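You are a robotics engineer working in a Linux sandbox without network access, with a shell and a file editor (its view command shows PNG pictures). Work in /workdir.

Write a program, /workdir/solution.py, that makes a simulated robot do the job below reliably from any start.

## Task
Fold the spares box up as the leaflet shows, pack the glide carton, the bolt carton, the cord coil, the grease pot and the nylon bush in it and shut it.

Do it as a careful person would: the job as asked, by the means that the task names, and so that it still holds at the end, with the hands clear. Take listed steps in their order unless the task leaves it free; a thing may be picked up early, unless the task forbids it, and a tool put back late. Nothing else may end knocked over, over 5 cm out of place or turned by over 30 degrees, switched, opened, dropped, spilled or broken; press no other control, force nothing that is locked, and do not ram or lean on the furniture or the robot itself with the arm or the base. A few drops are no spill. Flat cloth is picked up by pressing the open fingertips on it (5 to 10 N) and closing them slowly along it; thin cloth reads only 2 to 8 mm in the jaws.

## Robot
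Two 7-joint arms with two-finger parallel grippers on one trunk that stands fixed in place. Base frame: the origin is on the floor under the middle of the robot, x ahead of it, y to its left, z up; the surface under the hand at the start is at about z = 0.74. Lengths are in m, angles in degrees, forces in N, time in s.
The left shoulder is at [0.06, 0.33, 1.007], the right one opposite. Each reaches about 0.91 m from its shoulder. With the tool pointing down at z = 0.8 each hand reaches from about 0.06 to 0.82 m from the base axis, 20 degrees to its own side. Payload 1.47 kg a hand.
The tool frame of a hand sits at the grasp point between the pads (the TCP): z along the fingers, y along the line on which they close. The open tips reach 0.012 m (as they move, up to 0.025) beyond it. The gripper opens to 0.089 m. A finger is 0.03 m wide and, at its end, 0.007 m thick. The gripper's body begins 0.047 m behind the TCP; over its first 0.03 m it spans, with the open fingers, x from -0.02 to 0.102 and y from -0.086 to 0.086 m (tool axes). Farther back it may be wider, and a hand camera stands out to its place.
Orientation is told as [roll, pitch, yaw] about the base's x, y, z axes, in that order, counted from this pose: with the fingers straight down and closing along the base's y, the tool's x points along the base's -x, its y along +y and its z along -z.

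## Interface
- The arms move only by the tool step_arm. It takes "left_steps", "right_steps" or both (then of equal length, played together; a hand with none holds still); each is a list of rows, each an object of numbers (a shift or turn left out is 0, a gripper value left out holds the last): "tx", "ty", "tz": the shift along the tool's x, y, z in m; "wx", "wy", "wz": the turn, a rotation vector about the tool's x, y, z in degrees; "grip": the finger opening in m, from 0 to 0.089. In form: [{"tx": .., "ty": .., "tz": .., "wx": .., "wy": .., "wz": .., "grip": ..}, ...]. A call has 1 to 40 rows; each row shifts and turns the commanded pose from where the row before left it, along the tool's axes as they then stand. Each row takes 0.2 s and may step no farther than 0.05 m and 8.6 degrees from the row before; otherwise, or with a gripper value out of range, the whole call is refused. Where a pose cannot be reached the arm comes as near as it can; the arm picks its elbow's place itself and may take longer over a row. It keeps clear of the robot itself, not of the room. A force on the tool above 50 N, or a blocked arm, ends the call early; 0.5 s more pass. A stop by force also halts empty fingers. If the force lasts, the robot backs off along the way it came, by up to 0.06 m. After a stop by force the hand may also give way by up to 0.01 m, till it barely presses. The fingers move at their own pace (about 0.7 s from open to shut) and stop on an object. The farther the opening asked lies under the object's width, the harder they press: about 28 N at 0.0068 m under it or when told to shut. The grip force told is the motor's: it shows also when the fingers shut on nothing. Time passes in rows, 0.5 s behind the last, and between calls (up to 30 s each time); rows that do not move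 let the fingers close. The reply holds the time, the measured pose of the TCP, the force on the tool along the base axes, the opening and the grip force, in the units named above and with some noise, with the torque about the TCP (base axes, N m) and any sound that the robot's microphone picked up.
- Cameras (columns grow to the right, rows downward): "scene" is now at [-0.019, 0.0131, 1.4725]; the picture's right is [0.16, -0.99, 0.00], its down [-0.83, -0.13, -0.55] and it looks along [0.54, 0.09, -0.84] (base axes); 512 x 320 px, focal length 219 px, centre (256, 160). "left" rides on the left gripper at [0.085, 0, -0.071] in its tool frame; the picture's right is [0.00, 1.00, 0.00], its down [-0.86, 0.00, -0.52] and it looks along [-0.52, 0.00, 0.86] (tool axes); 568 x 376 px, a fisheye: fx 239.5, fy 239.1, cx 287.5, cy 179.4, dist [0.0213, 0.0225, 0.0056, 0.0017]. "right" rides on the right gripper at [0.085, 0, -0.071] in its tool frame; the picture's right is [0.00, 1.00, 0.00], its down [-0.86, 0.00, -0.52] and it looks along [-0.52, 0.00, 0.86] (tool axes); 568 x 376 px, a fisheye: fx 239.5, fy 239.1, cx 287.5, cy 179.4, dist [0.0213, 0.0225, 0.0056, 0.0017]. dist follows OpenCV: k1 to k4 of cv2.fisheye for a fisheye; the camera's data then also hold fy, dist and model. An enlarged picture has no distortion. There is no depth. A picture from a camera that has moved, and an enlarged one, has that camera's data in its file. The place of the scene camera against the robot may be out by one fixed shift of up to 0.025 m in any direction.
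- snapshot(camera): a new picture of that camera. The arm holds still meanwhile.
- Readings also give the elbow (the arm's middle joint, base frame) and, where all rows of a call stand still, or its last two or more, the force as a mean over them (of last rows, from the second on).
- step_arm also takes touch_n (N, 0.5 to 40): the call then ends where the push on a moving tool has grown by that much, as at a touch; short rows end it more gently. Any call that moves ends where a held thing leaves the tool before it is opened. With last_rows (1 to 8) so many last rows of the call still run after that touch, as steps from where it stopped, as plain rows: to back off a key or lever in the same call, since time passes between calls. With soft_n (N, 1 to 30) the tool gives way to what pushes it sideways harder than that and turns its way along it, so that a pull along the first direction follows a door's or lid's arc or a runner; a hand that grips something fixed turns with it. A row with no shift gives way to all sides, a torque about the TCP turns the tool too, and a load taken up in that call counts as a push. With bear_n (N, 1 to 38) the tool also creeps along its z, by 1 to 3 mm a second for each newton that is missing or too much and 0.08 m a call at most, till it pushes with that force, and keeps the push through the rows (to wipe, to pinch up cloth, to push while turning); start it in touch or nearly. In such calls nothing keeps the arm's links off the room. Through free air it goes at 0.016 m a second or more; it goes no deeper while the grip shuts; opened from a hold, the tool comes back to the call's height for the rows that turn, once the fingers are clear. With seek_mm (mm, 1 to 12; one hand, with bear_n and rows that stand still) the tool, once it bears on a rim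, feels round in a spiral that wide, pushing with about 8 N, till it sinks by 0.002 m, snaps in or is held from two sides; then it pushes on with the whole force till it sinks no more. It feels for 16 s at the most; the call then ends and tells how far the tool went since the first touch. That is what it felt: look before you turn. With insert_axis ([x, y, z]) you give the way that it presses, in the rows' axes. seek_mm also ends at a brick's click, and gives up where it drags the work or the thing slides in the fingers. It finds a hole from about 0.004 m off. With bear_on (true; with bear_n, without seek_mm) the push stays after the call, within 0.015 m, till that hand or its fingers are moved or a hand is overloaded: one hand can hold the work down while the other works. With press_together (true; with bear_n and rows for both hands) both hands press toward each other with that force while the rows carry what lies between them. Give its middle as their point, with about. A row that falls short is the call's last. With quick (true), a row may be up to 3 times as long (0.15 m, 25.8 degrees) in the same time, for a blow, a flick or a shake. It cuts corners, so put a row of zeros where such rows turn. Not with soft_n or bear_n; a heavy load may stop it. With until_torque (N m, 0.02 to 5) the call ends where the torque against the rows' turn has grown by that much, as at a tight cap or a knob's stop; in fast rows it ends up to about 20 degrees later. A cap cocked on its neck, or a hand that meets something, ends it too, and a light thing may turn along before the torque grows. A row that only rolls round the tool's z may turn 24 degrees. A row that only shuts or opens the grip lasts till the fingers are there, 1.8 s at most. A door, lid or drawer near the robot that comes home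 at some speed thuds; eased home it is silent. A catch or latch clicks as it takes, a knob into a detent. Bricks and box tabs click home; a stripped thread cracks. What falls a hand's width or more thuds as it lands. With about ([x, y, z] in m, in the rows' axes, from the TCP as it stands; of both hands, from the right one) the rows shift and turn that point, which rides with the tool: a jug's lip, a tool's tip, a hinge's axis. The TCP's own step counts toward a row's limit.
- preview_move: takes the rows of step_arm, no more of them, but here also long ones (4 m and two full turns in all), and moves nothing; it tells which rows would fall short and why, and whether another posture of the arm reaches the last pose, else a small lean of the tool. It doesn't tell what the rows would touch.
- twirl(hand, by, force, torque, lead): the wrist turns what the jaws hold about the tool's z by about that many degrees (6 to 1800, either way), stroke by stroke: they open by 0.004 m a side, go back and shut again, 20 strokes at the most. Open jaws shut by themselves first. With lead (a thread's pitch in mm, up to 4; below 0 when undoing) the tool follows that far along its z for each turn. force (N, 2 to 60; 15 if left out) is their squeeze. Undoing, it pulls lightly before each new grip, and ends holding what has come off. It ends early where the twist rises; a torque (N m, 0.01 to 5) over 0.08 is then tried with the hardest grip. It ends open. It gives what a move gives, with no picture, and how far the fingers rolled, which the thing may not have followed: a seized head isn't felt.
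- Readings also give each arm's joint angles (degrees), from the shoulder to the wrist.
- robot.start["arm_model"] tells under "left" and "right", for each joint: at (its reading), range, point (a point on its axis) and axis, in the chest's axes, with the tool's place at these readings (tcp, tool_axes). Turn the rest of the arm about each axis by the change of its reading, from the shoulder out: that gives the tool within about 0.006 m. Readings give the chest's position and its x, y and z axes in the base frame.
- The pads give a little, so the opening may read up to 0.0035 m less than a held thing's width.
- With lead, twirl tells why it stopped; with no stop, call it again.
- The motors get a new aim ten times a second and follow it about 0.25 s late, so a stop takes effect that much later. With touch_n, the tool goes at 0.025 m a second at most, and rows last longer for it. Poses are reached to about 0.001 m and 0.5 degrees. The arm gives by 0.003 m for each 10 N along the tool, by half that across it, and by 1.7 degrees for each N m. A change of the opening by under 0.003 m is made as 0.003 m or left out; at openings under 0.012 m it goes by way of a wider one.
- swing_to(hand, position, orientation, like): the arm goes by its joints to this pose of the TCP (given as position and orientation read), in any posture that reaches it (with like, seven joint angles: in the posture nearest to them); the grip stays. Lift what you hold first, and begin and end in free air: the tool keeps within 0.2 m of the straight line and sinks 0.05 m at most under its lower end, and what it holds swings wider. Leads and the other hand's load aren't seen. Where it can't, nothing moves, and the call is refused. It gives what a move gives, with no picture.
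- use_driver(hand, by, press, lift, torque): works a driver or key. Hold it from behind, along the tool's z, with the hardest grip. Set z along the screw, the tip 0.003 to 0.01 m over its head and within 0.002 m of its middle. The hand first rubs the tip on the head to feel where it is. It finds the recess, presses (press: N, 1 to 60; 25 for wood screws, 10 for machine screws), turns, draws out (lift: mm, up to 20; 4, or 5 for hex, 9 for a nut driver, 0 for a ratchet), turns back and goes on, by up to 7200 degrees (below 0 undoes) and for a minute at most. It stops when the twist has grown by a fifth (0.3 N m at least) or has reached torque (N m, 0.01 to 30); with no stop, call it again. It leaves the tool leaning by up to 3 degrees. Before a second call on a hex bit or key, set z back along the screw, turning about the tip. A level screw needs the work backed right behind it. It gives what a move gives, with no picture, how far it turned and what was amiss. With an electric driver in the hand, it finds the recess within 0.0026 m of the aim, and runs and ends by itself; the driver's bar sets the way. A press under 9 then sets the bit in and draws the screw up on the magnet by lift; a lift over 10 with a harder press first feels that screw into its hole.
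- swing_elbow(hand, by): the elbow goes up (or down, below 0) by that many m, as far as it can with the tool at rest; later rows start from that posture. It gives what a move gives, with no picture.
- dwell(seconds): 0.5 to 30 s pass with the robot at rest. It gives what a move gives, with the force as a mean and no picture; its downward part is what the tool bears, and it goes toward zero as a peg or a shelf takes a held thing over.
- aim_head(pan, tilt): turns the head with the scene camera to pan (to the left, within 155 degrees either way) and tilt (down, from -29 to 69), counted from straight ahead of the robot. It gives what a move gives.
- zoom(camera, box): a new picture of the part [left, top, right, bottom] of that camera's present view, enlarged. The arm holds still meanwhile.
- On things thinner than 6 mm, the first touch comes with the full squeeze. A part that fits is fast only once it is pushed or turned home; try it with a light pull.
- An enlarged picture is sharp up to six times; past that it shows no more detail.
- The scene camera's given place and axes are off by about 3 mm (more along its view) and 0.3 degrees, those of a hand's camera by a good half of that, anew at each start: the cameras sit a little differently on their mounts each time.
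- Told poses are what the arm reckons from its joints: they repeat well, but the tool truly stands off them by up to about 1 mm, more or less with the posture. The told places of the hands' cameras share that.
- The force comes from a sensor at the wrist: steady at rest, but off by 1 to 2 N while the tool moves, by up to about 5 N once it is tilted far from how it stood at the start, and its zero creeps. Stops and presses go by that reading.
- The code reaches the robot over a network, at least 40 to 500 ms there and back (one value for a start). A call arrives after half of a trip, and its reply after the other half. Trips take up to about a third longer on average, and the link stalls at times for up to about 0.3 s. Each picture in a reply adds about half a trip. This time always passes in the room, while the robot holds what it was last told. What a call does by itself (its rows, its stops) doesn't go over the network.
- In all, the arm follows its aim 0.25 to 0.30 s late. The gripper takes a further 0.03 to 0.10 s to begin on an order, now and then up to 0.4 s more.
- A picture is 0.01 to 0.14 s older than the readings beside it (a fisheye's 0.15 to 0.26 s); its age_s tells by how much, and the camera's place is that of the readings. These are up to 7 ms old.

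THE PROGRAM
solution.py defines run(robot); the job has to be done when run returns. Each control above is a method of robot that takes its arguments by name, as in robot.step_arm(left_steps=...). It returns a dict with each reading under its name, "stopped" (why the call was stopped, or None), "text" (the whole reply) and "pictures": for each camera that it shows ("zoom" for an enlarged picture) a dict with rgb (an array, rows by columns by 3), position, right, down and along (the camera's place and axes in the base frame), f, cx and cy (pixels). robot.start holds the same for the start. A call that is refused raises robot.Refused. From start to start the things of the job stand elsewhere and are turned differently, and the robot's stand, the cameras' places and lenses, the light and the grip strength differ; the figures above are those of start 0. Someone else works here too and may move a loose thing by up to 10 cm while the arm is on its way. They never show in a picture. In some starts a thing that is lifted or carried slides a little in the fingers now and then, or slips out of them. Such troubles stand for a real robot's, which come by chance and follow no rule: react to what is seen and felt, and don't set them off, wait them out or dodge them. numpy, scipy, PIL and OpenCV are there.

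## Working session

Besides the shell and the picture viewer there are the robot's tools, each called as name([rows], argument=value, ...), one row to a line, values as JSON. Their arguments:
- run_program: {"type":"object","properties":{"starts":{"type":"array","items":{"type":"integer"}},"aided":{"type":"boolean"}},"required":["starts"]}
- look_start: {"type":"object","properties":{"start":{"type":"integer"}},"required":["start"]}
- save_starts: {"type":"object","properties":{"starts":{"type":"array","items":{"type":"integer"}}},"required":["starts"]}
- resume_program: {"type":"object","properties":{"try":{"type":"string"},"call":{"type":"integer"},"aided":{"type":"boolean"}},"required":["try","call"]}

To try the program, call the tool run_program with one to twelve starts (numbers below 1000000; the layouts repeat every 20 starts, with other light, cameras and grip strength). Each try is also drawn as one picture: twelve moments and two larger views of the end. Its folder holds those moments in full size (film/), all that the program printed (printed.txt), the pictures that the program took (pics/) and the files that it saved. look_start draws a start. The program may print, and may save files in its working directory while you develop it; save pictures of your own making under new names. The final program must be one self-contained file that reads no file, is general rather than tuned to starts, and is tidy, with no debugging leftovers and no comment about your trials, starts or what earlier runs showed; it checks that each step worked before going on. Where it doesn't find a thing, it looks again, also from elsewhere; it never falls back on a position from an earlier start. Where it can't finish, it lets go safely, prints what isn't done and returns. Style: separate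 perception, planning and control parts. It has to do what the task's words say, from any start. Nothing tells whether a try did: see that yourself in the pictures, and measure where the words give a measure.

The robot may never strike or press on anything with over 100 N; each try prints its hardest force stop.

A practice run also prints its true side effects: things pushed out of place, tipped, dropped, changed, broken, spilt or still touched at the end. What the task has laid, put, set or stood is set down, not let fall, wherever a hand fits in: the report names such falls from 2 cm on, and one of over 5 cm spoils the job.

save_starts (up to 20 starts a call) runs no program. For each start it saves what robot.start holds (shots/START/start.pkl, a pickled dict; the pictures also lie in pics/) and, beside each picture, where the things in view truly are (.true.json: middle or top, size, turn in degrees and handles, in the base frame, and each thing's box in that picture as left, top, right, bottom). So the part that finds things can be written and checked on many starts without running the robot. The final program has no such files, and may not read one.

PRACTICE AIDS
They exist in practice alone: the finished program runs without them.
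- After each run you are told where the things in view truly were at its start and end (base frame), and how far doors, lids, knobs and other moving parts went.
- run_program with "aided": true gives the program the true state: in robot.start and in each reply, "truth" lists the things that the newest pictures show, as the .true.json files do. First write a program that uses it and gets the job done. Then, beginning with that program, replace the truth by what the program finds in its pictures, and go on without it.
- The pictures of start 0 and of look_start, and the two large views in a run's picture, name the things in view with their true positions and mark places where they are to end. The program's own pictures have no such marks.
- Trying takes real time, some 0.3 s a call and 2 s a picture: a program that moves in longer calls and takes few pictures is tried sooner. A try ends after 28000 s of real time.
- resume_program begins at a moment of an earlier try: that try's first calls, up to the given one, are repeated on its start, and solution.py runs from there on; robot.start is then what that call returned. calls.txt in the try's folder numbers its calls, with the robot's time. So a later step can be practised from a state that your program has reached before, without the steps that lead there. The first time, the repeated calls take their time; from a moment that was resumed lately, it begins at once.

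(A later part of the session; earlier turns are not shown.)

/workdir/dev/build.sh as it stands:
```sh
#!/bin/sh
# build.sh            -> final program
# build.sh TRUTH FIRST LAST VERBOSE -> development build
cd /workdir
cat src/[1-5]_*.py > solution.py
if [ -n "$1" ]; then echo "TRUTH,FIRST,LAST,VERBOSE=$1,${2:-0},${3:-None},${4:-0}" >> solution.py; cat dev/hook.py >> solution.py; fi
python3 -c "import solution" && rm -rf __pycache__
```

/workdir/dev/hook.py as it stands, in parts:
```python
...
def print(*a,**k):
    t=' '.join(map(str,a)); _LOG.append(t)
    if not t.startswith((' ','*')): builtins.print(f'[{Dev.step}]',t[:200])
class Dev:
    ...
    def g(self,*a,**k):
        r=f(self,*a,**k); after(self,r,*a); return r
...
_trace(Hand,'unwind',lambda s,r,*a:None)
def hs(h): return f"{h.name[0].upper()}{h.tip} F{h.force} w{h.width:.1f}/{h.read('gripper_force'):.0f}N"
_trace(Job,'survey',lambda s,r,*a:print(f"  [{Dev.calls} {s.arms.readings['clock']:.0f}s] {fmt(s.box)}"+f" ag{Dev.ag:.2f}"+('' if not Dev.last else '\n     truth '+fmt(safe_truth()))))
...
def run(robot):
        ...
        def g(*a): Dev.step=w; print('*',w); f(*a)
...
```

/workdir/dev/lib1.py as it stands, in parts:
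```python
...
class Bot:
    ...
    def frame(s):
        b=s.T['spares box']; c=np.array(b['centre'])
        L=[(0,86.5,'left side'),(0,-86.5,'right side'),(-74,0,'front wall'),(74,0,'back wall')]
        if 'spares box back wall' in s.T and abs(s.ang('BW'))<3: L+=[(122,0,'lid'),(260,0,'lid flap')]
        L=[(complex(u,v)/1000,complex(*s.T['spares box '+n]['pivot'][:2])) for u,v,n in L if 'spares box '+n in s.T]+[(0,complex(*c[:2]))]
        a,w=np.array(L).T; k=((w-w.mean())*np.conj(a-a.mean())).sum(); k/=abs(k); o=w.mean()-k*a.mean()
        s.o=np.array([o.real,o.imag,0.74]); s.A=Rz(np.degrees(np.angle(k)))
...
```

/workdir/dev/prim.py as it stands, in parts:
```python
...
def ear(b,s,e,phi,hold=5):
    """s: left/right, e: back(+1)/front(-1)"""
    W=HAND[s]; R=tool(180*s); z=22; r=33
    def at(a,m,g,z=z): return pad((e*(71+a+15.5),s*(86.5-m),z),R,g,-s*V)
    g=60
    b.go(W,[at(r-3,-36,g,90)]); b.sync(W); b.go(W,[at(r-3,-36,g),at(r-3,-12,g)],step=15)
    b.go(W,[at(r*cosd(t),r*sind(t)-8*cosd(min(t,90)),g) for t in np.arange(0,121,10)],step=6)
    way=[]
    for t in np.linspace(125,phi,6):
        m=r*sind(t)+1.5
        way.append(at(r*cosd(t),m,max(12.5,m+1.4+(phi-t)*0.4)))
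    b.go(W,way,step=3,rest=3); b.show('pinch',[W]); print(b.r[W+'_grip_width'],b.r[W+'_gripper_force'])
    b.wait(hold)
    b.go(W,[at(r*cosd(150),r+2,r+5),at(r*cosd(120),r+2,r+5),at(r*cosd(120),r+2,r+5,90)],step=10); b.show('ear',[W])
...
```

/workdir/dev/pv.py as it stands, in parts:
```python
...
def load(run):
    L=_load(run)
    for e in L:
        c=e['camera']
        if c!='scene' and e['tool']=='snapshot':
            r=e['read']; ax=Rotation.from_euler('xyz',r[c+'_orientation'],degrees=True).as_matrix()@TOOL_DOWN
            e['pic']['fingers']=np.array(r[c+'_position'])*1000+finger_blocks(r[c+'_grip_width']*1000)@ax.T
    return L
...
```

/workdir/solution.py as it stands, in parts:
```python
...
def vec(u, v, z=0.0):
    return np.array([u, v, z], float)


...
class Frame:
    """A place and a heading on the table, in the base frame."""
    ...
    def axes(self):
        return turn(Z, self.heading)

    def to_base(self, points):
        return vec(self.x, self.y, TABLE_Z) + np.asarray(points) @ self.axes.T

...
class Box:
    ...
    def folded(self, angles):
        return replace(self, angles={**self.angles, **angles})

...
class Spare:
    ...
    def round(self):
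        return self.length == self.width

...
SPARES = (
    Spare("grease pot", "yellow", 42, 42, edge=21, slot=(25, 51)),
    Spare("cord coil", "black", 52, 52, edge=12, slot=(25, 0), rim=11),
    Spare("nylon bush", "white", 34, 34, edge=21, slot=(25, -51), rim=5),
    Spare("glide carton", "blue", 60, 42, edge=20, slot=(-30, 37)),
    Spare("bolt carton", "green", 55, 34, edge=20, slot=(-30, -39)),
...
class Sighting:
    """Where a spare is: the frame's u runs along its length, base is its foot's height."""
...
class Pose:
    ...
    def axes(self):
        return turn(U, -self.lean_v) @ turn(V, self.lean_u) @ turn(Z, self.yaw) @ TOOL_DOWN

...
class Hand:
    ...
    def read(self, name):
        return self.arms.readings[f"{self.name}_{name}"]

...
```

run_program(starts=[8,0,3,14,5], aided=true)

```text
start 8: the program ran to its end; ended at 19 s after 7 calls; force stops 0; side effects: none; picture: runs/047_start8/film.png
truly, at the start (base frame, m): spares box middle [0.452, 0.189, 0.741], turned -102.0 degrees; glide carton middle [0.491, -0.051, 0.759], turned -88.0 degrees; spares box inside top [0.453, 0.189, 0.743], turned -102.0 degrees; bolt carton middle [0.494, -0.144, 0.759], turned -88.0 degrees; cord coil middle [0.577, -0.093, 0.758], turned -88.0 degrees; grease pot middle [0.406, -0.054, 0.759], turned -88.0 degrees; nylon bush middle [0.409, -0.144, 0.759], turned -88.0 degrees; spares box left back ear middle [0.57, 0.277, 0.741], turned to 0.0 degrees (shut 90.0, open 0.0); spares board middle [0.492, -0.096, 0.744], turned -88.0 degrees; spares box left side middle [0.474, 0.298, 0.741], turned to 0.0 degrees (shut 90.0, open 0.0); spares box left lid wing middle [0.662, 0.248, 0.741], turned to 0.0 degrees (shut 90.0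, open 0.0); spares box back wall middle [0.548, 0.169, 0.741], turned to -0.0 degrees (shut 90.0, open 0.0); spares box lid middle [0.639, 0.15, 0.741], turned to -0.0 degrees (shut 90.0, open 0.0); spares box left front ear middle [0.376, 0.318, 0.741], turned to -0.0 degrees (shut 90.0, open 0.0); spares box lid flap middle [0.726, 0.132, 0.741], turned to 0.0 degrees (shut 90.0, open 0.0); spares box front wall middle [0.356, 0.209, 0.741], turned to -0.0 degrees (shut 90.0, open 0.0)
truly, at the end (base frame, m): spares box middle [0.452, 0.189, 0.741], turned -102.0 degrees; glide carton middle [0.491, -0.051, 0.759], turned -88.0 degrees; spares box inside top [0.453, 0.189, 0.743], turned -102.0 degrees; bolt carton middle [0.494, -0.144, 0.759], turned -88.0 degrees; cord coil middle [0.577, -0.093, 0.758], turned -88.0 degrees; grease pot middle [0.406, -0.054, 0.759], turned -88.0 degrees; nylon bush middle [0.409, -0.144, 0.759], turned -88.0 degrees; spares board middle [0.492, -0.096, 0.744], turned -88.0 degrees; spares box back wall middle [0.548, 0.169, 0.741], turned to -0.0 degrees (shut 90.0, open 0.0); spares box right back ear middle [0.525, 0.061, 0.741], turned to 0.0 degrees (shut 90.0, open 0.0); spares box right side middle [0.429, 0.081, 0.741], turned to 0.0 degrees (shut 90.0, open 0.0); spares box left side middle [0.474, 0.298, 0.741], turned to 0.0 degrees (shut 90.0, open 0.0); spares box left back ear middle [0.57, 0.277, 0.741], turned to 0.0 degrees (shut 90.0, open 0.0); spares box front wall middle [0.356, 0.209, 0.741], turned to -0.0 degrees (shut 90.0, open 0.0); spares box lid middle [0.639, 0.15, 0.741], turned to -0.0 degrees (shut 90.0, open 0.0); spares box right lid wing middle [0.622, 0.052, 0.741], turned to 0.0 degrees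 (shut 90.0, open 0.0)
truly, parts that move: spares box left back ear turns from 90 (shut) to 0 (open) degrees: 0 at the start, 0 to 0 on the way, 0 at the end; spares box left side turns from 90 (shut) to 0 (open) degrees: 0 at the start, 0 to 0 on the way, 0 at the end; spares box left lid wing turns from 90 (shut) to 0 (open) degrees: 0 at the start, 0 to 0 on the way, 0 at the end; spares box back wall turns from 90 (shut) to 0 (open) degrees: -0 at the start, -0 to -0 on the way, -0 at the end; spares box lid turns from 90 (shut) to 0 (open) degrees: -0 at the start, -0 to -0 on the way, -0 at the end; spares box left front ear turns from 90 (shut) to 0 (open) degrees: -0 at the start, -0 to -0 on the way, -0 at the end; spares box lid flap turns from 90 (shut) to 0 (open) degrees: 0 at the start, 0 to 0 on the way, 0 at the end; spares box front wall turns from 90 (shut) to 0 (open) degrees: -0 at the start, -0 to -0 on the way, -0 at the end
[find the blank] robot time 18.7 calls 7 pics 1 real 22

start 0: the program ran to its end; ended at 20 s after 7 calls; force stops 0; side effects: none; picture: runs/047_start0/film.png
truly, at the start (base frame, m): spares box middle [0.467, 0.153, 0.741], turned -64.0 degrees; glide carton middle [0.457, -0.06, 0.759], turned -84.0 degrees; spares box inside top [0.468, 0.154, 0.743], turned -64.0 degrees; bolt carton middle [0.467, -0.152, 0.759], turned -84.0 degrees; cord coil middle [0.546, -0.096, 0.758], turned -84.0 degrees; grease pot middle [0.373, -0.069, 0.759], turned -84.0 degrees; nylon bush middle [0.382, -0.158, 0.759], turned -84.0 degrees; spares box left side middle [0.417, 0.253, 0.741], turned to 0.0 degrees (shut 90.0, open 0.0); spares box back wall middle [0.555, 0.197, 0.741], turned to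 -0.0 degrees (shut 90.0, open 0.0); spares box left back ear middle [0.505, 0.296, 0.741], turned to 0.0 degrees (shut 90.0, open 0.0); spares box front wall middle [0.379, 0.11, 0.741], turned to -0.0 degrees (shut 90.0, open 0.0); spares box left front ear middle [0.328, 0.208, 0.741], turned to -0.0 degrees (shut 90.0, open 0.0); spares box right side middle [0.516, 0.054, 0.741], turned to 0.0 degrees (shut 90.0, open 0.0); spares box wall top middle [0.354, 0.097, 0.741], turned to -0.0 degrees (shut 90.0, open 0.0); spares box right back ear middle [0.603, 0.098, 0.741], turned to 0.0 degrees (shut 90.0, open 0.0); spares box inner wall middle [0.33, 0.086, 0.741], turned to -0.0 degrees (shut 90.0, open 0.0)
truly, at the end (base frame, m): spares box middle [0.467, 0.153, 0.741], turned -64.0 degrees; glide carton middle [0.457, -0.06, 0.759], turned -84.0 degrees; spares box inside top [0.468, 0.154, 0.743], turned -64.0 degrees; bolt carton middle [0.467, -0.152, 0.759], turned -84.0 degrees; cord coil middle [0.546, -0.096, 0.758], turned -84.0 degrees; grease pot middle [0.373, -0.069, 0.759], turned -84.0 degrees; nylon bush middle [0.382, -0.158, 0.759], turned -84.0 degrees; spares board middle [0.462, -0.105, 0.744], turned -84.0 degrees; spares box right front ear middle [0.426, 0.01, 0.741], turned to -0.0 degrees (shut 90.0, open 0.0); spares box right side middle [0.516, 0.054, 0.741], turned to 0.0 degrees (shut 90.0, open 0.0); spares box back wall middle [0.555, 0.197, 0.741], turned to -0.0 degrees (shut 90.0, open 0.0); spares box left side middle [0.417, 0.253, 0.741], turned to 0.0 degrees (shut 90.0, open 0.0); spares box front wall middle [0.379, 0.11, 0.741], turned to -0.0 degrees (shut 90.0, open 0.0); spares box left back ear middle [0.505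, 0.296, 0.741], turned to 0.0 degrees (shut 90.0, open 0.0); spares box right back ear middle [0.603, 0.098, 0.741], turned to 0.0 degrees (shut 90.0, open 0.0); spares box wall top middle [0.354, 0.097, 0.741], turned to -0.0 degrees (shut 90.0, open 0.0)
truly, parts that move: spares box left side turns from 90 (shut) to 0 (open) degrees: 0 at the start, 0 to 0 on the way, 0 at the end; spares box back wall turns from 90 (shut) to 0 (open) degrees: -0 at the start, -0 to -0 on the way, -0 at the end; spares box left back ear turns from 90 (shut) to 0 (open) degrees: 0 at the start, 0 to 0 on the way, 0 at the end; spares box front wall turns from 90 (shut) to 0 (open) degrees: -0 at the start, -0 to -0 on the way, -0 at the end; spares box left front ear turns from 90 (shut) to 0 (open) degrees: -0 at the start, -0 to -0 on the way, -0 at the end; spares box right side turns from 90 (shut) to 0 (open) degrees: 0 at the start, 0 to 0 on the way, 0 at the end; spares box wall top turns from 90 (shut) to 0 (open) degrees: -0 at the start, -0 to -0 on the way, -0 at the end; spares box right back ear turns from 90 (shut) to 0 (open) degrees: 0 at the start, 0 to 0 on the way, 0 at the end
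[find the blank] robot time 19.8 calls 7 pics 1 real 24

start 3: the program ran to its end; ended at 21 s after 7 calls; force stops 0; side effects: none; picture: runs/047_start3/film.png
truly, at the start (base frame, m): spares box middle [0.476, 0.17, 0.741], turned -92.0 degrees; glide carton middle [0.482, -0.054, 0.759], turned -95.0 degrees; spares box inside top [0.478, 0.17, 0.743], turned -92.0 degrees; bolt carton middle [0.474, -0.147, 0.759], turned -95.0 degrees; cord coil middle [0.562, -0.106, 0.758], turned -95.0 degrees; grease pot middle [0.397, -0.047, 0.759], turned -95.0 degrees; nylon bush middle [0.389, -0.136, 0.759], turned -95.0 degrees; spares box front wall middle [0.378, 0.174, 0.741], turned to -0.0 degrees (shut 90.0, open 0.0); spares box wall top middle [0.351, 0.175, 0.741], turned to -0.0 degrees (shut 90.0, open 0.0); spares box inner wall middle [0.324, 0.175, 0.741], turned to 0.0 degrees (shut 90.0, open 0.0); spares box right side middle [0.472, 0.06, 0.741], turned to 0.0 degrees (shut 90.0, open 0.0); spares box right front ear middle [0.373, 0.063, 0.741], turned to -0.0 degrees (shut 90.0, open 0.0); spares box left side middle [0.48, 0.281, 0.741], turned to 0.0 degrees (shut 90.0, open 0.0); spares board middle [0.478, -0.099, 0.744], turned -95.0 degrees; spares box left front ear middle [0.38, 0.284, 0.741], turned to -0.0 degrees (shut 90.0, open 0.0); orange t-shirt middle [0.757, -0.479, 0.784], its own corners (two of the hem, then the upper outer ends) [[0.764, -0.573, 0.743], [0.738, -0.468, 0.742], [0.883, -0.559, 0.752], [0.697, -0.547, 0.741]], the middle of its top edge [0.788, -0.369, 0.744], 12% lying open
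truly, at the end (base frame, m): spares box middle [0.476, 0.17, 0.741], turned -92.0 degrees; glide carton middle [0.482, -0.054, 0.759], turned -95.0 degrees; spares box inside top [0.478, 0.17, 0.743], turned -92.0 degrees; bolt carton middle [0.474, -0.147, 0.759], turned -95.0 degrees; cord coil middle [0.562, -0.106, 0.758], turned -95.0 degrees; grease pot middle [0.397, -0.047, 0.759], turned -95.0 degrees; nylon bush middle [0.389, -0.136, 0.759], turned -95.0 degrees; spares board middle [0.478, -0.099, 0.744], turned -95.0 degrees; spares box right side middle [0.472, 0.06, 0.741], turned to 0.0 degrees (shut 90.0, open 0.0); spares box back wall middle [0.574, 0.167, 0.741], turned to -0.0 degrees (shut 90.0, open 0.0); spares box right front ear middle [0.373, 0.063, 0.741], turned to -0.0 degrees (shut 90.0, open 0.0); spares box left side middle [0.48, 0.281, 0.741], turned to 0.0 degrees (shut 90.0, open 0.0); spares box right back ear middle [0.57, 0.057, 0.741], turned to 0.0 degrees (shut 90.0, open 0.0); spares box left back ear middle [0.578, 0.277, 0.741], turned to 0.0 degrees (shut 90.0, open 0.0); spares box front wall middle [0.378, 0.174, 0.741], turned to -0.0 degrees (shut 90.0, open 0.0); spares box wall top middle [0.351, 0.175, 0.741], turned to -0.0 degrees (shut 90.0, open 0.0)
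truly, parts that move: spares box front wall turns from 90 (shut) to 0 (open) degrees: -0 at the start, -0 to -0 on the way, -0 at the end; spares box wall top turns from 90 (shut) to 0 (open) degrees: -0 at the start, -0 to -0 on the way, -0 at the end; spares box inner wall turns from 90 (shut) to 0 (open) degrees: 0 at the start, 0 to 0 on the way, 0 at the end; spares box right side turns from 90 (shut) to 0 (open) degrees: 0 at the start, 0 to 0 on the way, 0 at the end; spares box right front ear turns from 90 (shut) to 0 (open) degrees: -0 at the start, -0 to -0 on the way, -0 at the end; spares box left side turns from 90 (shut) to 0 (open) degrees: 0 at the start, 0 to 0 on the way, 0 at the end; spares box left front ear turns from 90 (shut) to 0 (open) degrees: -0 at the start, -0 to -0 on the way, -0 at the end; spares box left back ear turns from 90 (shut) to 0 (open) degrees: 0 at the start, 0 to 0 on the way, 0 at the end
[find the blank] robot time 20.6 calls 7 pics 1 real 25

start 14: the program ran to its end; ended at 17 s after 6 calls; force stops 0; side effects: none; picture: runs/047_start14/film.png
truly, at the start (base frame, m): spares box middle [0.507, 0.209, 0.741], turned -71.0 degrees; glide carton middle [0.496, -0.055, 0.759], turned -93.0 degrees; spares box inside top [0.508, 0.21, 0.743], turned -71.0 degrees; bolt carton middle [0.491, -0.148, 0.759], turned -93.0 degrees; cord coil middle [0.579, -0.104, 0.758], turned -93.0 degrees; grease pot middle [0.411, -0.051, 0.759], turned -93.0 degrees; nylon bush middle [0.407, -0.141, 0.759], turned -93.0 degrees; spares box front wall middle [0.414, 0.178, 0.741], turned to -0.0 degrees (shut 90.0, open 0.0); spares box wall top middle [0.388, 0.169, 0.741], turned to -0.0 degrees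 (shut 90.0, open 0.0); spares board middle [0.494, -0.1, 0.744], turned -93.0 degrees; spares box inner wall middle [0.362, 0.16, 0.741], turned to 0.0 degrees (shut 90.0, open 0.0); spares box right front ear middle [0.448, 0.072, 0.741], turned to -0.0 degrees (shut 90.0, open 0.0); spares box right side middle [0.543, 0.105, 0.741], turned to 0.0 degrees (shut 90.0, open 0.0); spares box left front ear middle [0.376, 0.281, 0.741], turned to -0.0 degrees (shut 90.0, open 0.0); spares box left side middle [0.471, 0.314, 0.741], turned to 0.0 degrees (shut 90.0, open 0.0); spares box back wall middle [0.599, 0.241, 0.741], turned to -0.0 degrees (shut 90.0, open 0.0)
truly, at the end (base frame, m): spares box middle [0.507, 0.209, 0.741], turned -71.0 degrees; glide carton middle [0.496, -0.055, 0.759], turned -93.0 degrees; spares box inside top [0.508, 0.21, 0.743], turned -71.0 degrees; bolt carton middle [0.491, -0.148, 0.759], turned -93.0 degrees; cord coil middle [0.579, -0.104, 0.758], turned -93.0 degrees; grease pot middle [0.411, -0.051, 0.759], turned -93.0 degrees; nylon bush middle [0.407, -0.141, 0.759], turned -93.0 degrees; spares board middle [0.494, -0.1, 0.744], turned -93.0 degrees; spares box back wall middle [0.599, 0.241, 0.741], turned to -0.0 degrees (shut 90.0, open 0.0); spares box right front ear middle [0.448, 0.072, 0.741], turned to -0.0 degrees (shut 90.0, open 0.0); spares box right side middle [0.543, 0.105, 0.741], turned to 0.0 degrees (shut 90.0, open 0.0); spares box right back ear middle [0.635, 0.137, 0.741], turned to 0.0 degrees (shut 90.0, open 0.0); spares box left side middle [0.471, 0.314, 0.741], turned to 0.0 degrees (shut 90.0, open 0.0); spares box left back ear middle [0.563, 0.346, 0.741], turned to 0.0 degrees (shut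 90.0, open 0.0); spares box lid middle [0.687, 0.272, 0.741], turned to 0.0 degrees (shut 90.0, open 0.0); spares box front wall middle [0.414, 0.178, 0.741], turned to -0.0 degrees (shut 90.0, open 0.0)
truly, parts that move: spares box front wall turns from 90 (shut) to 0 (open) degrees: -0 at the start, -0 to -0 on the way, -0 at the end; spares box wall top turns from 90 (shut) to 0 (open) degrees: -0 at the start, -0 to -0 on the way, -0 at the end; spares box inner wall turns from 90 (shut) to 0 (open) degrees: 0 at the start, 0 to 0 on the way, 0 at the end; spares box right front ear turns from 90 (shut) to 0 (open) degrees: -0 at the start, -0 to -0 on the way, -0 at the end; spares box right side turns from 90 (shut) to 0 (open) degrees: 0 at the start, 0 to 0 on the way, 0 at the end; spares box left front ear turns from 90 (shut) to 0 (open) degrees: -0 at the start, -0 to -0 on the way, -0 at the end; spares box left side turns from 90 (shut) to 0 (open) degrees: 0 at the start, 0 to 0 on the way, 0 at the end; spares box back wall turns from 90 (shut) to 0 (open) degrees: -0 at the start, -0 to -0 on the way, -0 at the end
[find the blank] robot time 16.7 calls 6 pics 1 real 21

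start 5: the program ran to its end; ended at 18 s after 6 calls; force stops 0; side effects: none; picture: runs/047_start5/film.png
truly, at the start (base frame, m): spares box middle [0.538, 0.222, 0.741], turned -77.0 degrees; glide carton middle [0.475, -0.053, 0.759], turned -95.0 degrees; spares box inside top [0.54, 0.223, 0.743], turned -77.0 degrees; bolt carton middle [0.467, -0.146, 0.759], turned -95.0 degrees; cord coil middle [0.556, -0.105, 0.758], turned -95.0 degrees; grease pot middle [0.39, -0.046, 0.759], turned -95.0 degrees; nylon bush middle [0.383, -0.136, 0.759], turned -95.0 degrees; spares box wall top middle [0.416, 0.194, 0.741], turned to -0.0 degrees (shut 90.0, open 0.0); spares box front wall middle [0.442, 0.2, 0.741], turned to -0.0 degrees (shut 90.0, open 0.0); spares box inner wall middle [0.389, 0.188, 0.741], turned to 0.0 degrees (shut 90.0, open 0.0); spares box right front ear middle [0.465, 0.092, 0.741], turned to -0.0 degrees (shut 90.0, open 0.0); spares box left front ear middle [0.416, 0.308, 0.741], turned to -0.0 degrees (shut 90.0, open 0.0); spares box right side middle [0.563, 0.114, 0.741], turned to 0.0 degrees (shut 90.0, open 0.0); spares board middle [0.471, -0.098, 0.744], turned -95.0 degrees; spares box left side middle [0.514, 0.33, 0.741], turned to 0.0 degrees (shut 90.0, open 0.0); spares box back wall middle [0.634, 0.244, 0.741], turned to -0.0 degrees (shut 90.0, open 0.0)
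truly, at the end (base frame, m): spares box middle [0.538, 0.222, 0.741], turned -77.0 degrees; glide carton middle [0.475, -0.053, 0.759], turned -95.0 degrees; spares box inside top [0.54, 0.223, 0.743], turned -77.0 degrees; bolt carton middle [0.467, -0.146, 0.759], turned -95.0 degrees; cord coil middle [0.556, -0.105, 0.758], turned -95.0 degrees; grease pot middle [0.39, -0.046, 0.759], turned -95.0 degrees; nylon bush middle [0.383, -0.136, 0.759], turned -95.0 degrees; spares board middle [0.471, -0.098, 0.744], turned -95.0 degrees; spares box back wall middle [0.634, 0.244, 0.741], turned to -0.0 degrees (shut 90.0, open 0.0); spares box right side middle [0.563, 0.114, 0.741], turned to 0.0 degrees (shut 90.0, open 0.0); spares box right front ear middle [0.465, 0.092, 0.741], turned to -0.0 degrees (shut 90.0, open 0.0); spares box right back ear middle [0.658, 0.136, 0.741], turned to 0.0 degrees (shut 90.0, open 0.0); spares box left side middle [0.514, 0.33, 0.741], turned to 0.0 degrees (shut 90.0, open 0.0); spares box front wall middle [0.442, 0.2, 0.741], turned to -0.0 degrees (shut 90.0, open 0.0); spares box left back ear middle [0.609, 0.351, 0.741], turned to 0.0 degrees (shut 90.0, open 0.0); spares box lid middle [0.725, 0.264, 0.741], turned to 0.0 degrees (shut 90.0, open 0.0)
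truly, parts that move: spares box wall top turns from 90 (shut) to 0 (open) degrees: -0 at the start, -0 to -0 on the way, -0 at the end; spares box front wall turns from 90 (shut) to 0 (open) degrees: -0 at the start, -0 to -0 on the way, -0 at the end; spares box inner wall turns from 90 (shut) to 0 (open) degrees: 0 at the start, 0 to 0 on the way, 0 at the end; spares box right front ear turns from 90 (shut) to 0 (open) degrees: -0 at the start, -0 to -0 on the way, -0 at the end; spares box left front ear turns from 90 (shut) to 0 (open) degrees: -0 at the start, -0 to -0 on the way, -0 at the end; spares box right side turns from 90 (shut) to 0 (open) degrees: 0 at the start, 0 to 0 on the way, 0 at the end; spares box left side turns from 90 (shut) to 0 (open) degrees: 0 at the start, 0 to 0 on the way, 0 at the end; spares box back wall turns from 90 (shut) to 0 (open) degrees: -0 at the start, -0 to -0 on the way, -0 at the end
[find the blank] robot time 17.3 calls 6 pics 1 real 22
```

```bash
cd /workdir && tail -12 runs/047_start8/log.txt | cut -c1-200
```

```text
  File "solution.py", line 1119, in picture
    return {**self.arms.picture(self.name), "fingers": tcp + finger_blocks(self.width) @ axes.T}
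              ~~~~~~~~~~~~~~~~~^^^^^^^^^^^
  File "solution.py", line 1081, in picture
    return {**self.call("snapshot", camera=camera)["pictures"][camera], "camera": camera}
              ~~~~~~~~~^^^^^^^^^^^^^^^^^^^^^^^^^^^
  File "solution.py", line 1748, in call
    Dev.log.append(dict(pic=p,camera=kw['camera'],tool=tool,step=Dev.step,by=[n for n in (sys._getframe(k).f_code.co_name for k in (2,3)) if n!='picture'][0],call=Dev.calls,truth=Dev.last,box=pk(tb),g
                                                                             ~~~~~~~~~~~~~~~~~~~~~~~~~~~~~~~~~~~~~~~~~~~~~~~~~~~~~~~~~~~~~~~~~~~~~~~~~~~~~^^^
IndexError: list index out of range

robot time 18.7 calls 7 pics 1 real 22
```

```bash
cd /workdir && sed -i "s/by=\[n for n in (sys._getframe(k).f_code.co_name for k in (2,3)) if n!='picture'\]\[0\]/by=[f.name for f in traceback.extract_stack() if f.name not in('picture','call')][-1]/" dev/hook.py
cat > dev/dry.py <<'E'
# offline dry run of solution.py against a kinematic stand-in: catches Python errors and illegal rows only
import sys,pickle,os,numpy as np; sys.path.insert(0,'/workdir'); sys.dont_write_bytecode=True; os.chdir('/tmp')
import solution as S
from scipy.spatial.transform import Rotation as R
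st=pickle.load(open('/workdir/shots/4/start.pkl','rb'))
class Rb:
    class Refused(Exception): pass
    def __init__(s): s.start=dict(st); s.r={k:v for k,v in st.items() if k not in('pictures','truth')}; s.r.update(stopped=None,text=''); s.n=0
    def step_arm(s,**k):
        for h in('left','right'):
            rows=k.get(h+'_steps',[]); assert len(rows)<=40
            p=np.array(s.r[h+'_position']); A=R.from_euler('xyz',s.r[h+'_orientation'],degrees=True).as_matrix()@S.TOOL_DOWN
            for w in rows:
                t=np.array([w.get(x,0) for x in('tx','ty','tz')]); o=[w.get(x,0) for x in('wx','wy','wz')]
                assert np.linalg.norm(t)<=.05 and np.linalg.norm(o)<=8.6 and 0<=w.get('grip',0)<=.089
                p=p+A@t; A=A@R.from_rotvec(o,degrees=True).as_matrix(); s.r['clock']+=.2
                if 'grip' in w: s.r[h+'_grip_width']=max(w['grip'],.002)
            s.r[h+'_position']=list(p); s.r[h+'_orientation']=list(R.from_matrix(A@S.TOOL_DOWN).as_euler('xyz',degrees=True))
        s.r['clock']+=.7; return {**s.r,'text':'heard: click'}
    def dwell(s,seconds): s.r['clock']+=seconds; return dict(s.r)
    def aim_head(s,**k): return dict(s.r)
    def swing_to(s,**k): return dict(s.r)
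    def snapshot(s,camera): return dict(text='',stopped=None,pictures={camera:st['pictures'][camera]})
H,E,J=S.Hand,S.Eye,S.Job
H.press=lambda s,n:None
_p=H.push
def push(s,d,*a,**k): _p(s,d,*a,**{**k,'tries':0}); s.zero=s.zero*0+(s.arms.frame.axes@d)*5; return True
H.push=push
_g=H.grip
def grip(s,gap):
    shut=gap<s.gap; _g(s,gap)
    for d in (s.arms.readings,rb.r): d[s.name+'_gripper_force']=28*shut
    if shut: s.arms.readings[s.name+'_grip_width']=(gap+7)/1000
H.grip=grip; H.gripping=property(lambda s:s.read('gripper_force')>4)
E.calibrate=lambda s,*a:True
_b,_m,_s=E.box,E.moved,E.spare
def box(s,p,g,loose): _b(s,p,g,loose); return g[0].folded({n:{'back wall':40 if g[0].angles['lid']<45 else 90}.get(n,92) for n in loose})
E.box=box; E.moved=lambda s,*a:_m(s,*a) and False
inside=set()
def spare(s,sp,p,c,r,b):
    _s(s,sp,p,c,r,b)
    if sp in inside: return S.Sighting(S.Frame(*b.frame.to_base(S.vec(*sp.slot))[:2],90),2.8)
    return S.Sighting(S.Frame(400+40*S.SPARES.index(sp),-100,90),9.)
E.spare=spare
_ps=J.pack_spare
def ps(s,sp,*a): _ps(s,sp,*a); inside.add(sp)
J.pack_spare=ps
rb=Rb(); S.run(rb); print('dry clock',round(rb.r['clock']))
if os.path.exists('/tmp/log.txt') and 'Traceback' in open('/tmp/log.txt').read(): print(open('/tmp/log.txt').read()[-900:])
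E
sh dev/build.sh 0 0 None 2; time python3 dev/dry.py 2>&1 | tail -20 | cut -c1-200
```

```text
[shut the lid] The box is folded, packed and shut.
[shut the lid] robot time 837.3000000000417 calls 335 pics 55 real 38
dry clock 837
real	0m38.403s
user	0m36.242s
sys	0m2.386s
```

run_program(starts=[8,0,3,14], aided=true)

```text
start 8: the program ran to its end; ended at 463 s after 170 calls; force stops 1, the hardest at 50 N; side effects: none; picture: runs/048_start8/film.png
truly, at the start (base frame, m): spares box middle [0.452, 0.189, 0.741], turned -102.0 degrees; glide carton middle [0.491, -0.051, 0.759], turned -88.0 degrees; spares box inside top [0.453, 0.189, 0.743], turned -102.0 degrees; bolt carton middle [0.494, -0.144, 0.759], turned -88.0 degrees; cord coil middle [0.577, -0.093, 0.758], turned -88.0 degrees; grease pot middle [0.406, -0.054, 0.759], turned -88.0 degrees; nylon bush middle [0.409, -0.144, 0.759], turned -88.0 degrees; spares box left back ear middle [0.57, 0.277, 0.741], turned to 0.0 degrees (shut 90.0, open 0.0); spares board middle [0.492, -0.096, 0.744], turned -88.0 degrees; spares box left side middle [0.474, 0.298, 0.741], turned to 0.0 degrees (shut 90.0, open 0.0); spares box left lid wing middle [0.662, 0.248, 0.741], turned to 0.0 degrees (shut 90.0, open 0.0); spares box back wall middle [0.548, 0.169, 0.741], turned to -0.0 degrees (shut 90.0, open 0.0); spares box lid middle [0.639, 0.15, 0.741], turned to -0.0 degrees (shut 90.0, open 0.0); spares box left front ear middle [0.376, 0.318, 0.741], turned to -0.0 degrees (shut 90.0, open 0.0); spares box lid flap middle [0.726, 0.132, 0.741], turned to 0.0 degrees (shut 90.0, open 0.0); spares box front wall middle [0.356, 0.209, 0.741], turned to -0.0 degrees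 (shut 90.0, open 0.0)
truly, at the end (base frame, m): spares box middle [0.421, 0.185, 0.742], turned -90.0 degrees; glide carton middle [0.491, -0.051, 0.759], turned -88.0 degrees; spares box inside top [0.422, 0.185, 0.743], turned -90.0 degrees; bolt carton middle [0.494, -0.144, 0.759], turned -88.0 degrees; cord coil middle [0.577, -0.093, 0.758], turned -88.0 degrees; grease pot middle [0.406, -0.054, 0.759], turned -88.0 degrees; nylon bush middle [0.409, -0.144, 0.759], turned -88.0 degrees; spares board middle [0.492, -0.096, 0.744], turned -88.0 degrees; spares box right side middle [0.421, 0.098, 0.766], turned to 90.1 degrees (shut 90.0, open 0.0); spares box left side middle [0.421, 0.271, 0.766], turned to 89.2 degrees (shut 90.0, open 0.0); spares box left back ear middle [0.487, 0.245, 0.766], turned to 99.6 degrees (shut 90.0, open 0.0); spares box right back ear middle [0.49, 0.125, 0.765], turned to 93.9 degrees (shut 90.0, open 0.0); spares box right front ear middle [0.35, 0.127, 0.765], turned to 89.6 degrees (shut 90.0, open 0.0); spares box left front ear middle [0.35, 0.242, 0.766], turned to 89.6 degrees (shut 90.0, open 0.0); spares box wall top middle [0.35, 0.184, 0.79], turned to 89.5 degrees (shut 90.0, open 0.0); spares box inner wall middle [0.354, 0.184, 0.766], turned to 89.7 degrees (shut 90.0, open 0.0)
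truly, parts that move: spares box left back ear turns from 90 (shut) to 0 (open) degrees: 0 at the start, 0 to 169.1 on the way, 99.6 at the end; spares box left side turns from 90 (shut) to 0 (open) degrees: 0 at the start, 0 to 133.1 on the way, 89.2 at the end; spares box left lid wing turns from 90 (shut) to 0 (open) degrees: 0 at the start, 0 to 0 on the way, 0 at the end; spares box back wall turns from 90 (shut) to 0 (open) degrees: -0 at the start, -0 to 4.1 on the way, -0 at the end; spares box lid turns from 90 (shut) to 0 (open) degrees: -0 at the start, -0 to -0 on the way, -0 at the end; spares box left front ear turns from 90 (shut) to 0 (open) degrees: -0 at the start, -0 to 159 on the way, 89.6 at the end; spares box lid flap turns from 90 (shut) to 0 (open) degrees: 0 at the start, 0 to 0 on the way, 0 at the end; spares box front wall turns from 90 (shut) to 0 (open) degrees: -0 at the start, -0 to 90.8 on the way, 89.4 at the end
[roll and lock the front wall] Stopped: the right hand was stopped: stopped in row 5 (left hand): the force on the tool passed its limit at 50 N (the readings are from after the stop); the commanded pose is now the measured one.
[roll and lock the front wall] Not done: roll and lock the front wall; fold up the back wall; lay the lid on the table; fold the lid flap; fold the left lid wing; fold the right lid wing; set the tray down again; pack the spares; s
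[roll and lock the front wall] robot time 463.5 calls 170 pics 15 real 583

start 0: the program ran to its end; ended at 627 s after 223 calls; force stops 0; side effects: none; picture: runs/048_start0/film.png
truly, at the start (base frame, m): spares box middle [0.467, 0.153, 0.741], turned -64.0 degrees; glide carton middle [0.457, -0.06, 0.759], turned -84.0 degrees; spares box inside top [0.468, 0.154, 0.743], turned -64.0 degrees; bolt carton middle [0.467, -0.152, 0.759], turned -84.0 degrees; cord coil middle [0.546, -0.096, 0.758], turned -84.0 degrees; grease pot middle [0.373, -0.069, 0.759], turned -84.0 degrees; nylon bush middle [0.382, -0.158, 0.759], turned -84.0 degrees; spares box left side middle [0.417, 0.253, 0.741], turned to 0.0 degrees (shut 90.0, open 0.0); spares box back wall middle [0.555, 0.197, 0.741], turned to -0.0 degrees (shut 90.0, open 0.0); spares box left back ear middle [0.505, 0.296, 0.741], turned to 0.0 degrees (shut 90.0, open 0.0); spares box front wall middle [0.379, 0.11, 0.741], turned to -0.0 degrees (shut 90.0, open 0.0); spares box left front ear middle [0.328, 0.208, 0.741], turned to -0.0 degrees (shut 90.0, open 0.0); spares box right side middle [0.516, 0.054, 0.741], turned to 0.0 degrees (shut 90.0, open 0.0); spares box wall top middle [0.354, 0.097, 0.741], turned to -0.0 degrees (shut 90.0, open 0.0); spares box right back ear middle [0.603, 0.098, 0.741], turned to 0.0 degrees (shut 90.0, open 0.0); spares box inner wall middle [0.33, 0.086, 0.741], turned to -0.0 degrees (shut 90.0, open 0.0)
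truly, at the end (base frame, m): spares box middle [0.437, 0.185, 0.787], turned -90.0 degrees; glide carton middle [0.457, -0.06, 0.759], turned -84.0 degrees; spares box inside top [0.439, 0.185, 0.788], turned -90.0 degrees; bolt carton middle [0.467, -0.152, 0.759], turned -84.0 degrees; cord coil middle [0.546, -0.096, 0.758], turned -84.0 degrees; grease pot middle [0.373, -0.069, 0.759], turned -84.0 degrees; nylon bush middle [0.382, -0.158, 0.759], turned -84.0 degrees; spares board middle [0.462, -0.105, 0.744], turned -84.0 degrees; spares box right front ear middle [0.395, 0.128, 0.85], turned to 89.6 degrees (shut 90.0, open 0.0); spares box right side middle [0.451, 0.099, 0.806], turned to 91.4 degrees (shut 90.0, open 0.0); spares box left side middle [0.451, 0.272, 0.806], turned to 89.1 degrees (shut 90.0, open 0.0); spares box wall top middle [0.411, 0.185, 0.869], turned to 89.2 degrees (shut 90.0, open 0.0); spares box front wall middle [0.393, 0.185, 0.853], turned to 89.4 degrees (shut 90.0, open 0.0); spares box inner wall middle [0.399, 0.185, 0.848], turned to 89.9 degrees (shut 90.0, open 0.0); spares box right back ear middle [0.504, 0.126, 0.764], turned to 97.1 degrees (shut 90.0, open 0.0); spares box left back ear middle [0.505, 0.245, 0.764], turned to 95.8 degrees (shut 90.0, open 0.0)
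truly, parts that move: spares box left side turns from 90 (shut) to 0 (open) degrees: 0 at the start, 0 to 132.2 on the way, 89.1 at the end; spares box back wall turns from 90 (shut) to 0 (open) degrees: -0 at the start, -1.1 to 90.8 on the way, 38.3 at the end; spares box left back ear turns from 90 (shut) to 0 (open) degrees: 0 at the start, 0 to 163.7 on the way, 95.8 at the end; spares box front wall turns from 90 (shut) to 0 (open) degrees: -0 at the start, -0.1 to 90.8 on the way, 89.4 at the end; spares box left front ear turns from 90 (shut) to 0 (open) degrees: -0 at the start, -0 to 159.2 on the way, 89.6 at the end; spares box right side turns from 90 (shut) to 0 (open) degrees: 0 at the start, 0 to 131.3 on the way, 91.4 at the end; spares box wall top turns from 90 (shut) to 0 (open) degrees: -0 at the start, -0 to 97.4 on the way, 89.2 at the end; spares box right back ear turns from 90 (shut) to 0 (open) degrees: 0 at the start, 0 to 166.3 on the way, 97.1 at the end
[fold the lid flap] Trying again: the edge of the lid flap slipped off the finger.
[fold the lid flap] While letting go: the right hand was stopped: out of reach.
[fold the lid flap] While letting go: the left hand was stopped: out of reach.
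[fold the lid flap] Stopped: the left hand was stopped: out of reach.
[fold the lid flap] Not done: fold the lid flap; fold the left lid wing; fold the right lid wing; set the tray down again; pack the spares; shut the lid.
[fold the lid flap] robot time 627.3 calls 223 pics 21 real 835

start 3: the program ran to its end; ended at 661 s after 224 calls; force stops 0; side effects: none; picture: runs/048_start3/film.png
truly, at the start (base frame, m): spares box middle [0.476, 0.17, 0.741], turned -92.0 degrees; glide carton middle [0.482, -0.054, 0.759], turned -95.0 degrees; spares box inside top [0.478, 0.17, 0.743], turned -92.0 degrees; bolt carton middle [0.474, -0.147, 0.759], turned -95.0 degrees; cord coil middle [0.562, -0.106, 0.758], turned -95.0 degrees; grease pot middle [0.397, -0.047, 0.759], turned -95.0 degrees; nylon bush middle [0.389, -0.136, 0.759], turned -95.0 degrees; spares box front wall middle [0.378, 0.174, 0.741], turned to -0.0 degrees (shut 90.0, open 0.0); spares box wall top middle [0.351, 0.175, 0.741], turned to -0.0 degrees (shut 90.0, open 0.0); spares box inner wall middle [0.324, 0.175, 0.741], turned to 0.0 degrees (shut 90.0, open 0.0); spares box right side middle [0.472, 0.06, 0.741], turned to 0.0 degrees (shut 90.0, open 0.0); spares box right front ear middle [0.373, 0.063, 0.741], turned to -0.0 degrees (shut 90.0, open 0.0); spares box left side middle [0.48, 0.281, 0.741], turned to 0.0 degrees (shut 90.0, open 0.0); spares board middle [0.478, -0.099, 0.744], turned -95.0 degrees; spares box left front ear middle [0.38, 0.284, 0.741], turned to -0.0 degrees (shut 90.0, open 0.0); orange t-shirt middle [0.757, -0.479, 0.784], its own corners (two of the hem, then the upper outer ends) [[0.764, -0.573, 0.743], [0.738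, -0.468, 0.742], [0.883, -0.559, 0.752], [0.697, -0.547, 0.741]], the middle of its top edge [0.788, -0.369, 0.744], 12% lying open
truly, at the end (base frame, m): spares box middle [0.435, 0.184, 0.787], turned -90.0 degrees; glide carton middle [0.482, -0.054, 0.759], turned -95.0 degrees; spares box inside top [0.438, 0.184, 0.787], turned -90.0 degrees; bolt carton middle [0.474, -0.147, 0.759], turned -95.0 degrees; cord coil middle [0.562, -0.106, 0.758], turned -95.0 degrees; grease pot middle [0.397, -0.047, 0.759], turned -95.0 degrees; nylon bush middle [0.389, -0.136, 0.759], turned -95.0 degrees; spares box right side middle [0.45, 0.098, 0.806], turned to 91.3 degrees (shut 90.0, open 0.0); spares box left side middle [0.45, 0.271, 0.806], turned to 89.1 degrees (shut 90.0, open 0.0); spares board middle [0.478, -0.099, 0.744], turned -95.0 degrees; spares box wall top middle [0.409, 0.184, 0.869], turned to 89.1 degrees (shut 90.0, open 0.0); spares box front wall middle [0.392, 0.184, 0.852], turned to 89.4 degrees (shut 90.0, open 0.0); spares box inner wall middle [0.397, 0.184, 0.848], turned to 90.0 degrees (shut 90.0, open 0.0); spares box right back ear middle [0.503, 0.124, 0.764], turned to 97.7 degrees (shut 90.0, open 0.0); spares box left back ear middle [0.505, 0.244, 0.764], turned to 93.1 degrees (shut 90.0, open 0.0); spares box left lid wing middle [0.614, 0.284, 0.742], turned to 1.4 degrees (shut 90.0, open 0.0)
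truly, parts that move: spares box front wall turns from 90 (shut) to 0 (open) degrees: -0 at the start, -0 to 90.9 on the way, 89.4 at the end; spares box wall top turns from 90 (shut) to 0 (open) degrees: -0 at the start, -0 to 97.2 on the way, 89.1 at the end; spares box inner wall turns from 90 (shut) to 0 (open) degrees: 0 at the start, 0 to 108.4 on the way, 90 at the end; spares box right side turns from 90 (shut) to 0 (open) degrees: 0 at the start, 0 to 129.4 on the way, 91.3 at the end; spares box right front ear turns from 90 (shut) to 0 (open) degrees: -0 at the start, -0 to 159.8 on the way, 89.6 at the end; spares box left side turns from 90 (shut) to 0 (open) degrees: 0 at the start, 0 to 133 on the way, 89.1 at the end; spares box left front ear turns from 90 (shut) to 0 (open) degrees: -0 at the start, -0 to 163.1 on the way, 89.6 at the end; spares box left back ear turns from 90 (shut) to 0 (open) degrees: 0 at the start, 0 to 162.4 on the way, 93.1 at the end
[fold the lid flap] Stopped: the left hand was stopped: out of reach.
[fold the lid flap] Not done: fold the lid flap; fold the left lid wing; fold the right lid wing; set the tray down again; pack the spares; shut the lid.
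[fold the lid flap] robot time 660.6 calls 224 pics 21 real 877

start 14: the program ran to its end; ended at 629 s after 227 calls; force stops 0; side effects: none; picture: runs/048_start14/film.png
truly, at the start (base frame, m): spares box middle [0.507, 0.209, 0.741], turned -71.0 degrees; glide carton middle [0.496, -0.055, 0.759], turned -93.0 degrees; spares box inside top [0.508, 0.21, 0.743], turned -71.0 degrees; bolt carton middle [0.491, -0.148, 0.759], turned -93.0 degrees; cord coil middle [0.579, -0.104, 0.758], turned -93.0 degrees; grease pot middle [0.411, -0.051, 0.759], turned -93.0 degrees; nylon bush middle [0.407, -0.141, 0.759], turned -93.0 degrees; spares box front wall middle [0.414, 0.178, 0.741], turned to -0.0 degrees (shut 90.0, open 0.0); spares box wall top middle [0.388, 0.169, 0.741], turned to -0.0 degrees (shut 90.0, open 0.0); spares board middle [0.494, -0.1, 0.744], turned -93.0 degrees; spares box inner wall middle [0.362, 0.16, 0.741], turned to 0.0 degrees (shut 90.0, open 0.0); spares box right front ear middle [0.448, 0.072, 0.741], turned to -0.0 degrees (shut 90.0, open 0.0); spares box right side middle [0.543, 0.105, 0.741], turned to 0.0 degrees (shut 90.0, open 0.0); spares box left front ear middle [0.376, 0.281, 0.741], turned to -0.0 degrees (shut 90.0, open 0.0); spares box left side middle [0.471, 0.314, 0.741], turned to 0.0 degrees (shut 90.0, open 0.0); spares box back wall middle [0.599, 0.241, 0.741], turned to -0.0 degrees (shut 90.0, open 0.0)
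truly, at the end (base frame, m): spares box middle [0.435, 0.183, 0.787], turned -89.0 degrees; glide carton middle [0.496, -0.055, 0.759], turned -93.0 degrees; spares box inside top [0.437, 0.183, 0.787], turned -89.0 degrees; bolt carton middle [0.491, -0.148, 0.759], turned -93.0 degrees; cord coil middle [0.579, -0.104, 0.758], turned -93.0 degrees; grease pot middle [0.411, -0.051, 0.759], turned -93.0 degrees; nylon bush middle [0.407, -0.141, 0.759], turned -93.0 degrees; spares box right front ear middle [0.394, 0.126, 0.849], turned to 89.6 degrees (shut 90.0, open 0.0); spares box right side middle [0.451, 0.098, 0.806], turned to 91.3 degrees (shut 90.0, open 0.0); spares box left side middle [0.449, 0.27, 0.806], turned to 89.2 degrees (shut 90.0, open 0.0); spares board middle [0.494, -0.1, 0.744], turned -93.0 degrees; spares box wall top middle [0.409, 0.183, 0.869], turned to 89.4 degrees (shut 90.0, open 0.0); spares box front wall middle [0.391, 0.183, 0.852], turned to 89.4 degrees (shut 90.0, open 0.0); spares box inner wall middle [0.397, 0.183, 0.848], turned to 89.7 degrees (shut 90.0, open 0.0); spares box right back ear middle [0.504, 0.125, 0.764], turned to 95.6 degrees (shut 90.0, open 0.0); spares box left back ear middle [0.502, 0.244, 0.765], turned to 97.4 degrees (shut 90.0, open 0.0)
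truly, parts that move: spares box front wall turns from 90 (shut) to 0 (open) degrees: -0 at the start, -0 to 90.8 on the way, 89.4 at the end; spares box wall top turns from 90 (shut) to 0 (open) degrees: -0 at the start, -0 to 96.8 on the way, 89.4 at the end; spares box inner wall turns from 90 (shut) to 0 (open) degrees: 0 at the start, 0 to 108.5 on the way, 89.7 at the end; spares box right front ear turns from 90 (shut) to 0 (open) degrees: -0 at the start, -0 to 158.9 on the way, 89.6 at the end; spares box right side turns from 90 (shut) to 0 (open) degrees: 0 at the start, 0 to 129.7 on the way, 91.3 at the end; spares box left front ear turns from 90 (shut) to 0 (open) degrees: -0 at the start, -0 to 166 on the way, 89.6 at the end; spares box left side turns from 90 (shut) to 0 (open) degrees: 0 at the start, 0 to 130.9 on the way, 89.2 at the end; spares box back wall turns from 90 (shut) to 0 (open) degrees: -0 at the start, -1.1 to 44.2 on the way, 38.2 at the end
[fold the lid flap] Stopped: the left hand was stopped: out of reach.
[fold the lid flap] Not done: fold the lid flap; fold the left lid wing; fold the right lid wing; set the tray down again; pack the spares; shut the lid.
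[fold the lid flap] robot time 629.4 calls 227 pics 21 real 875
```

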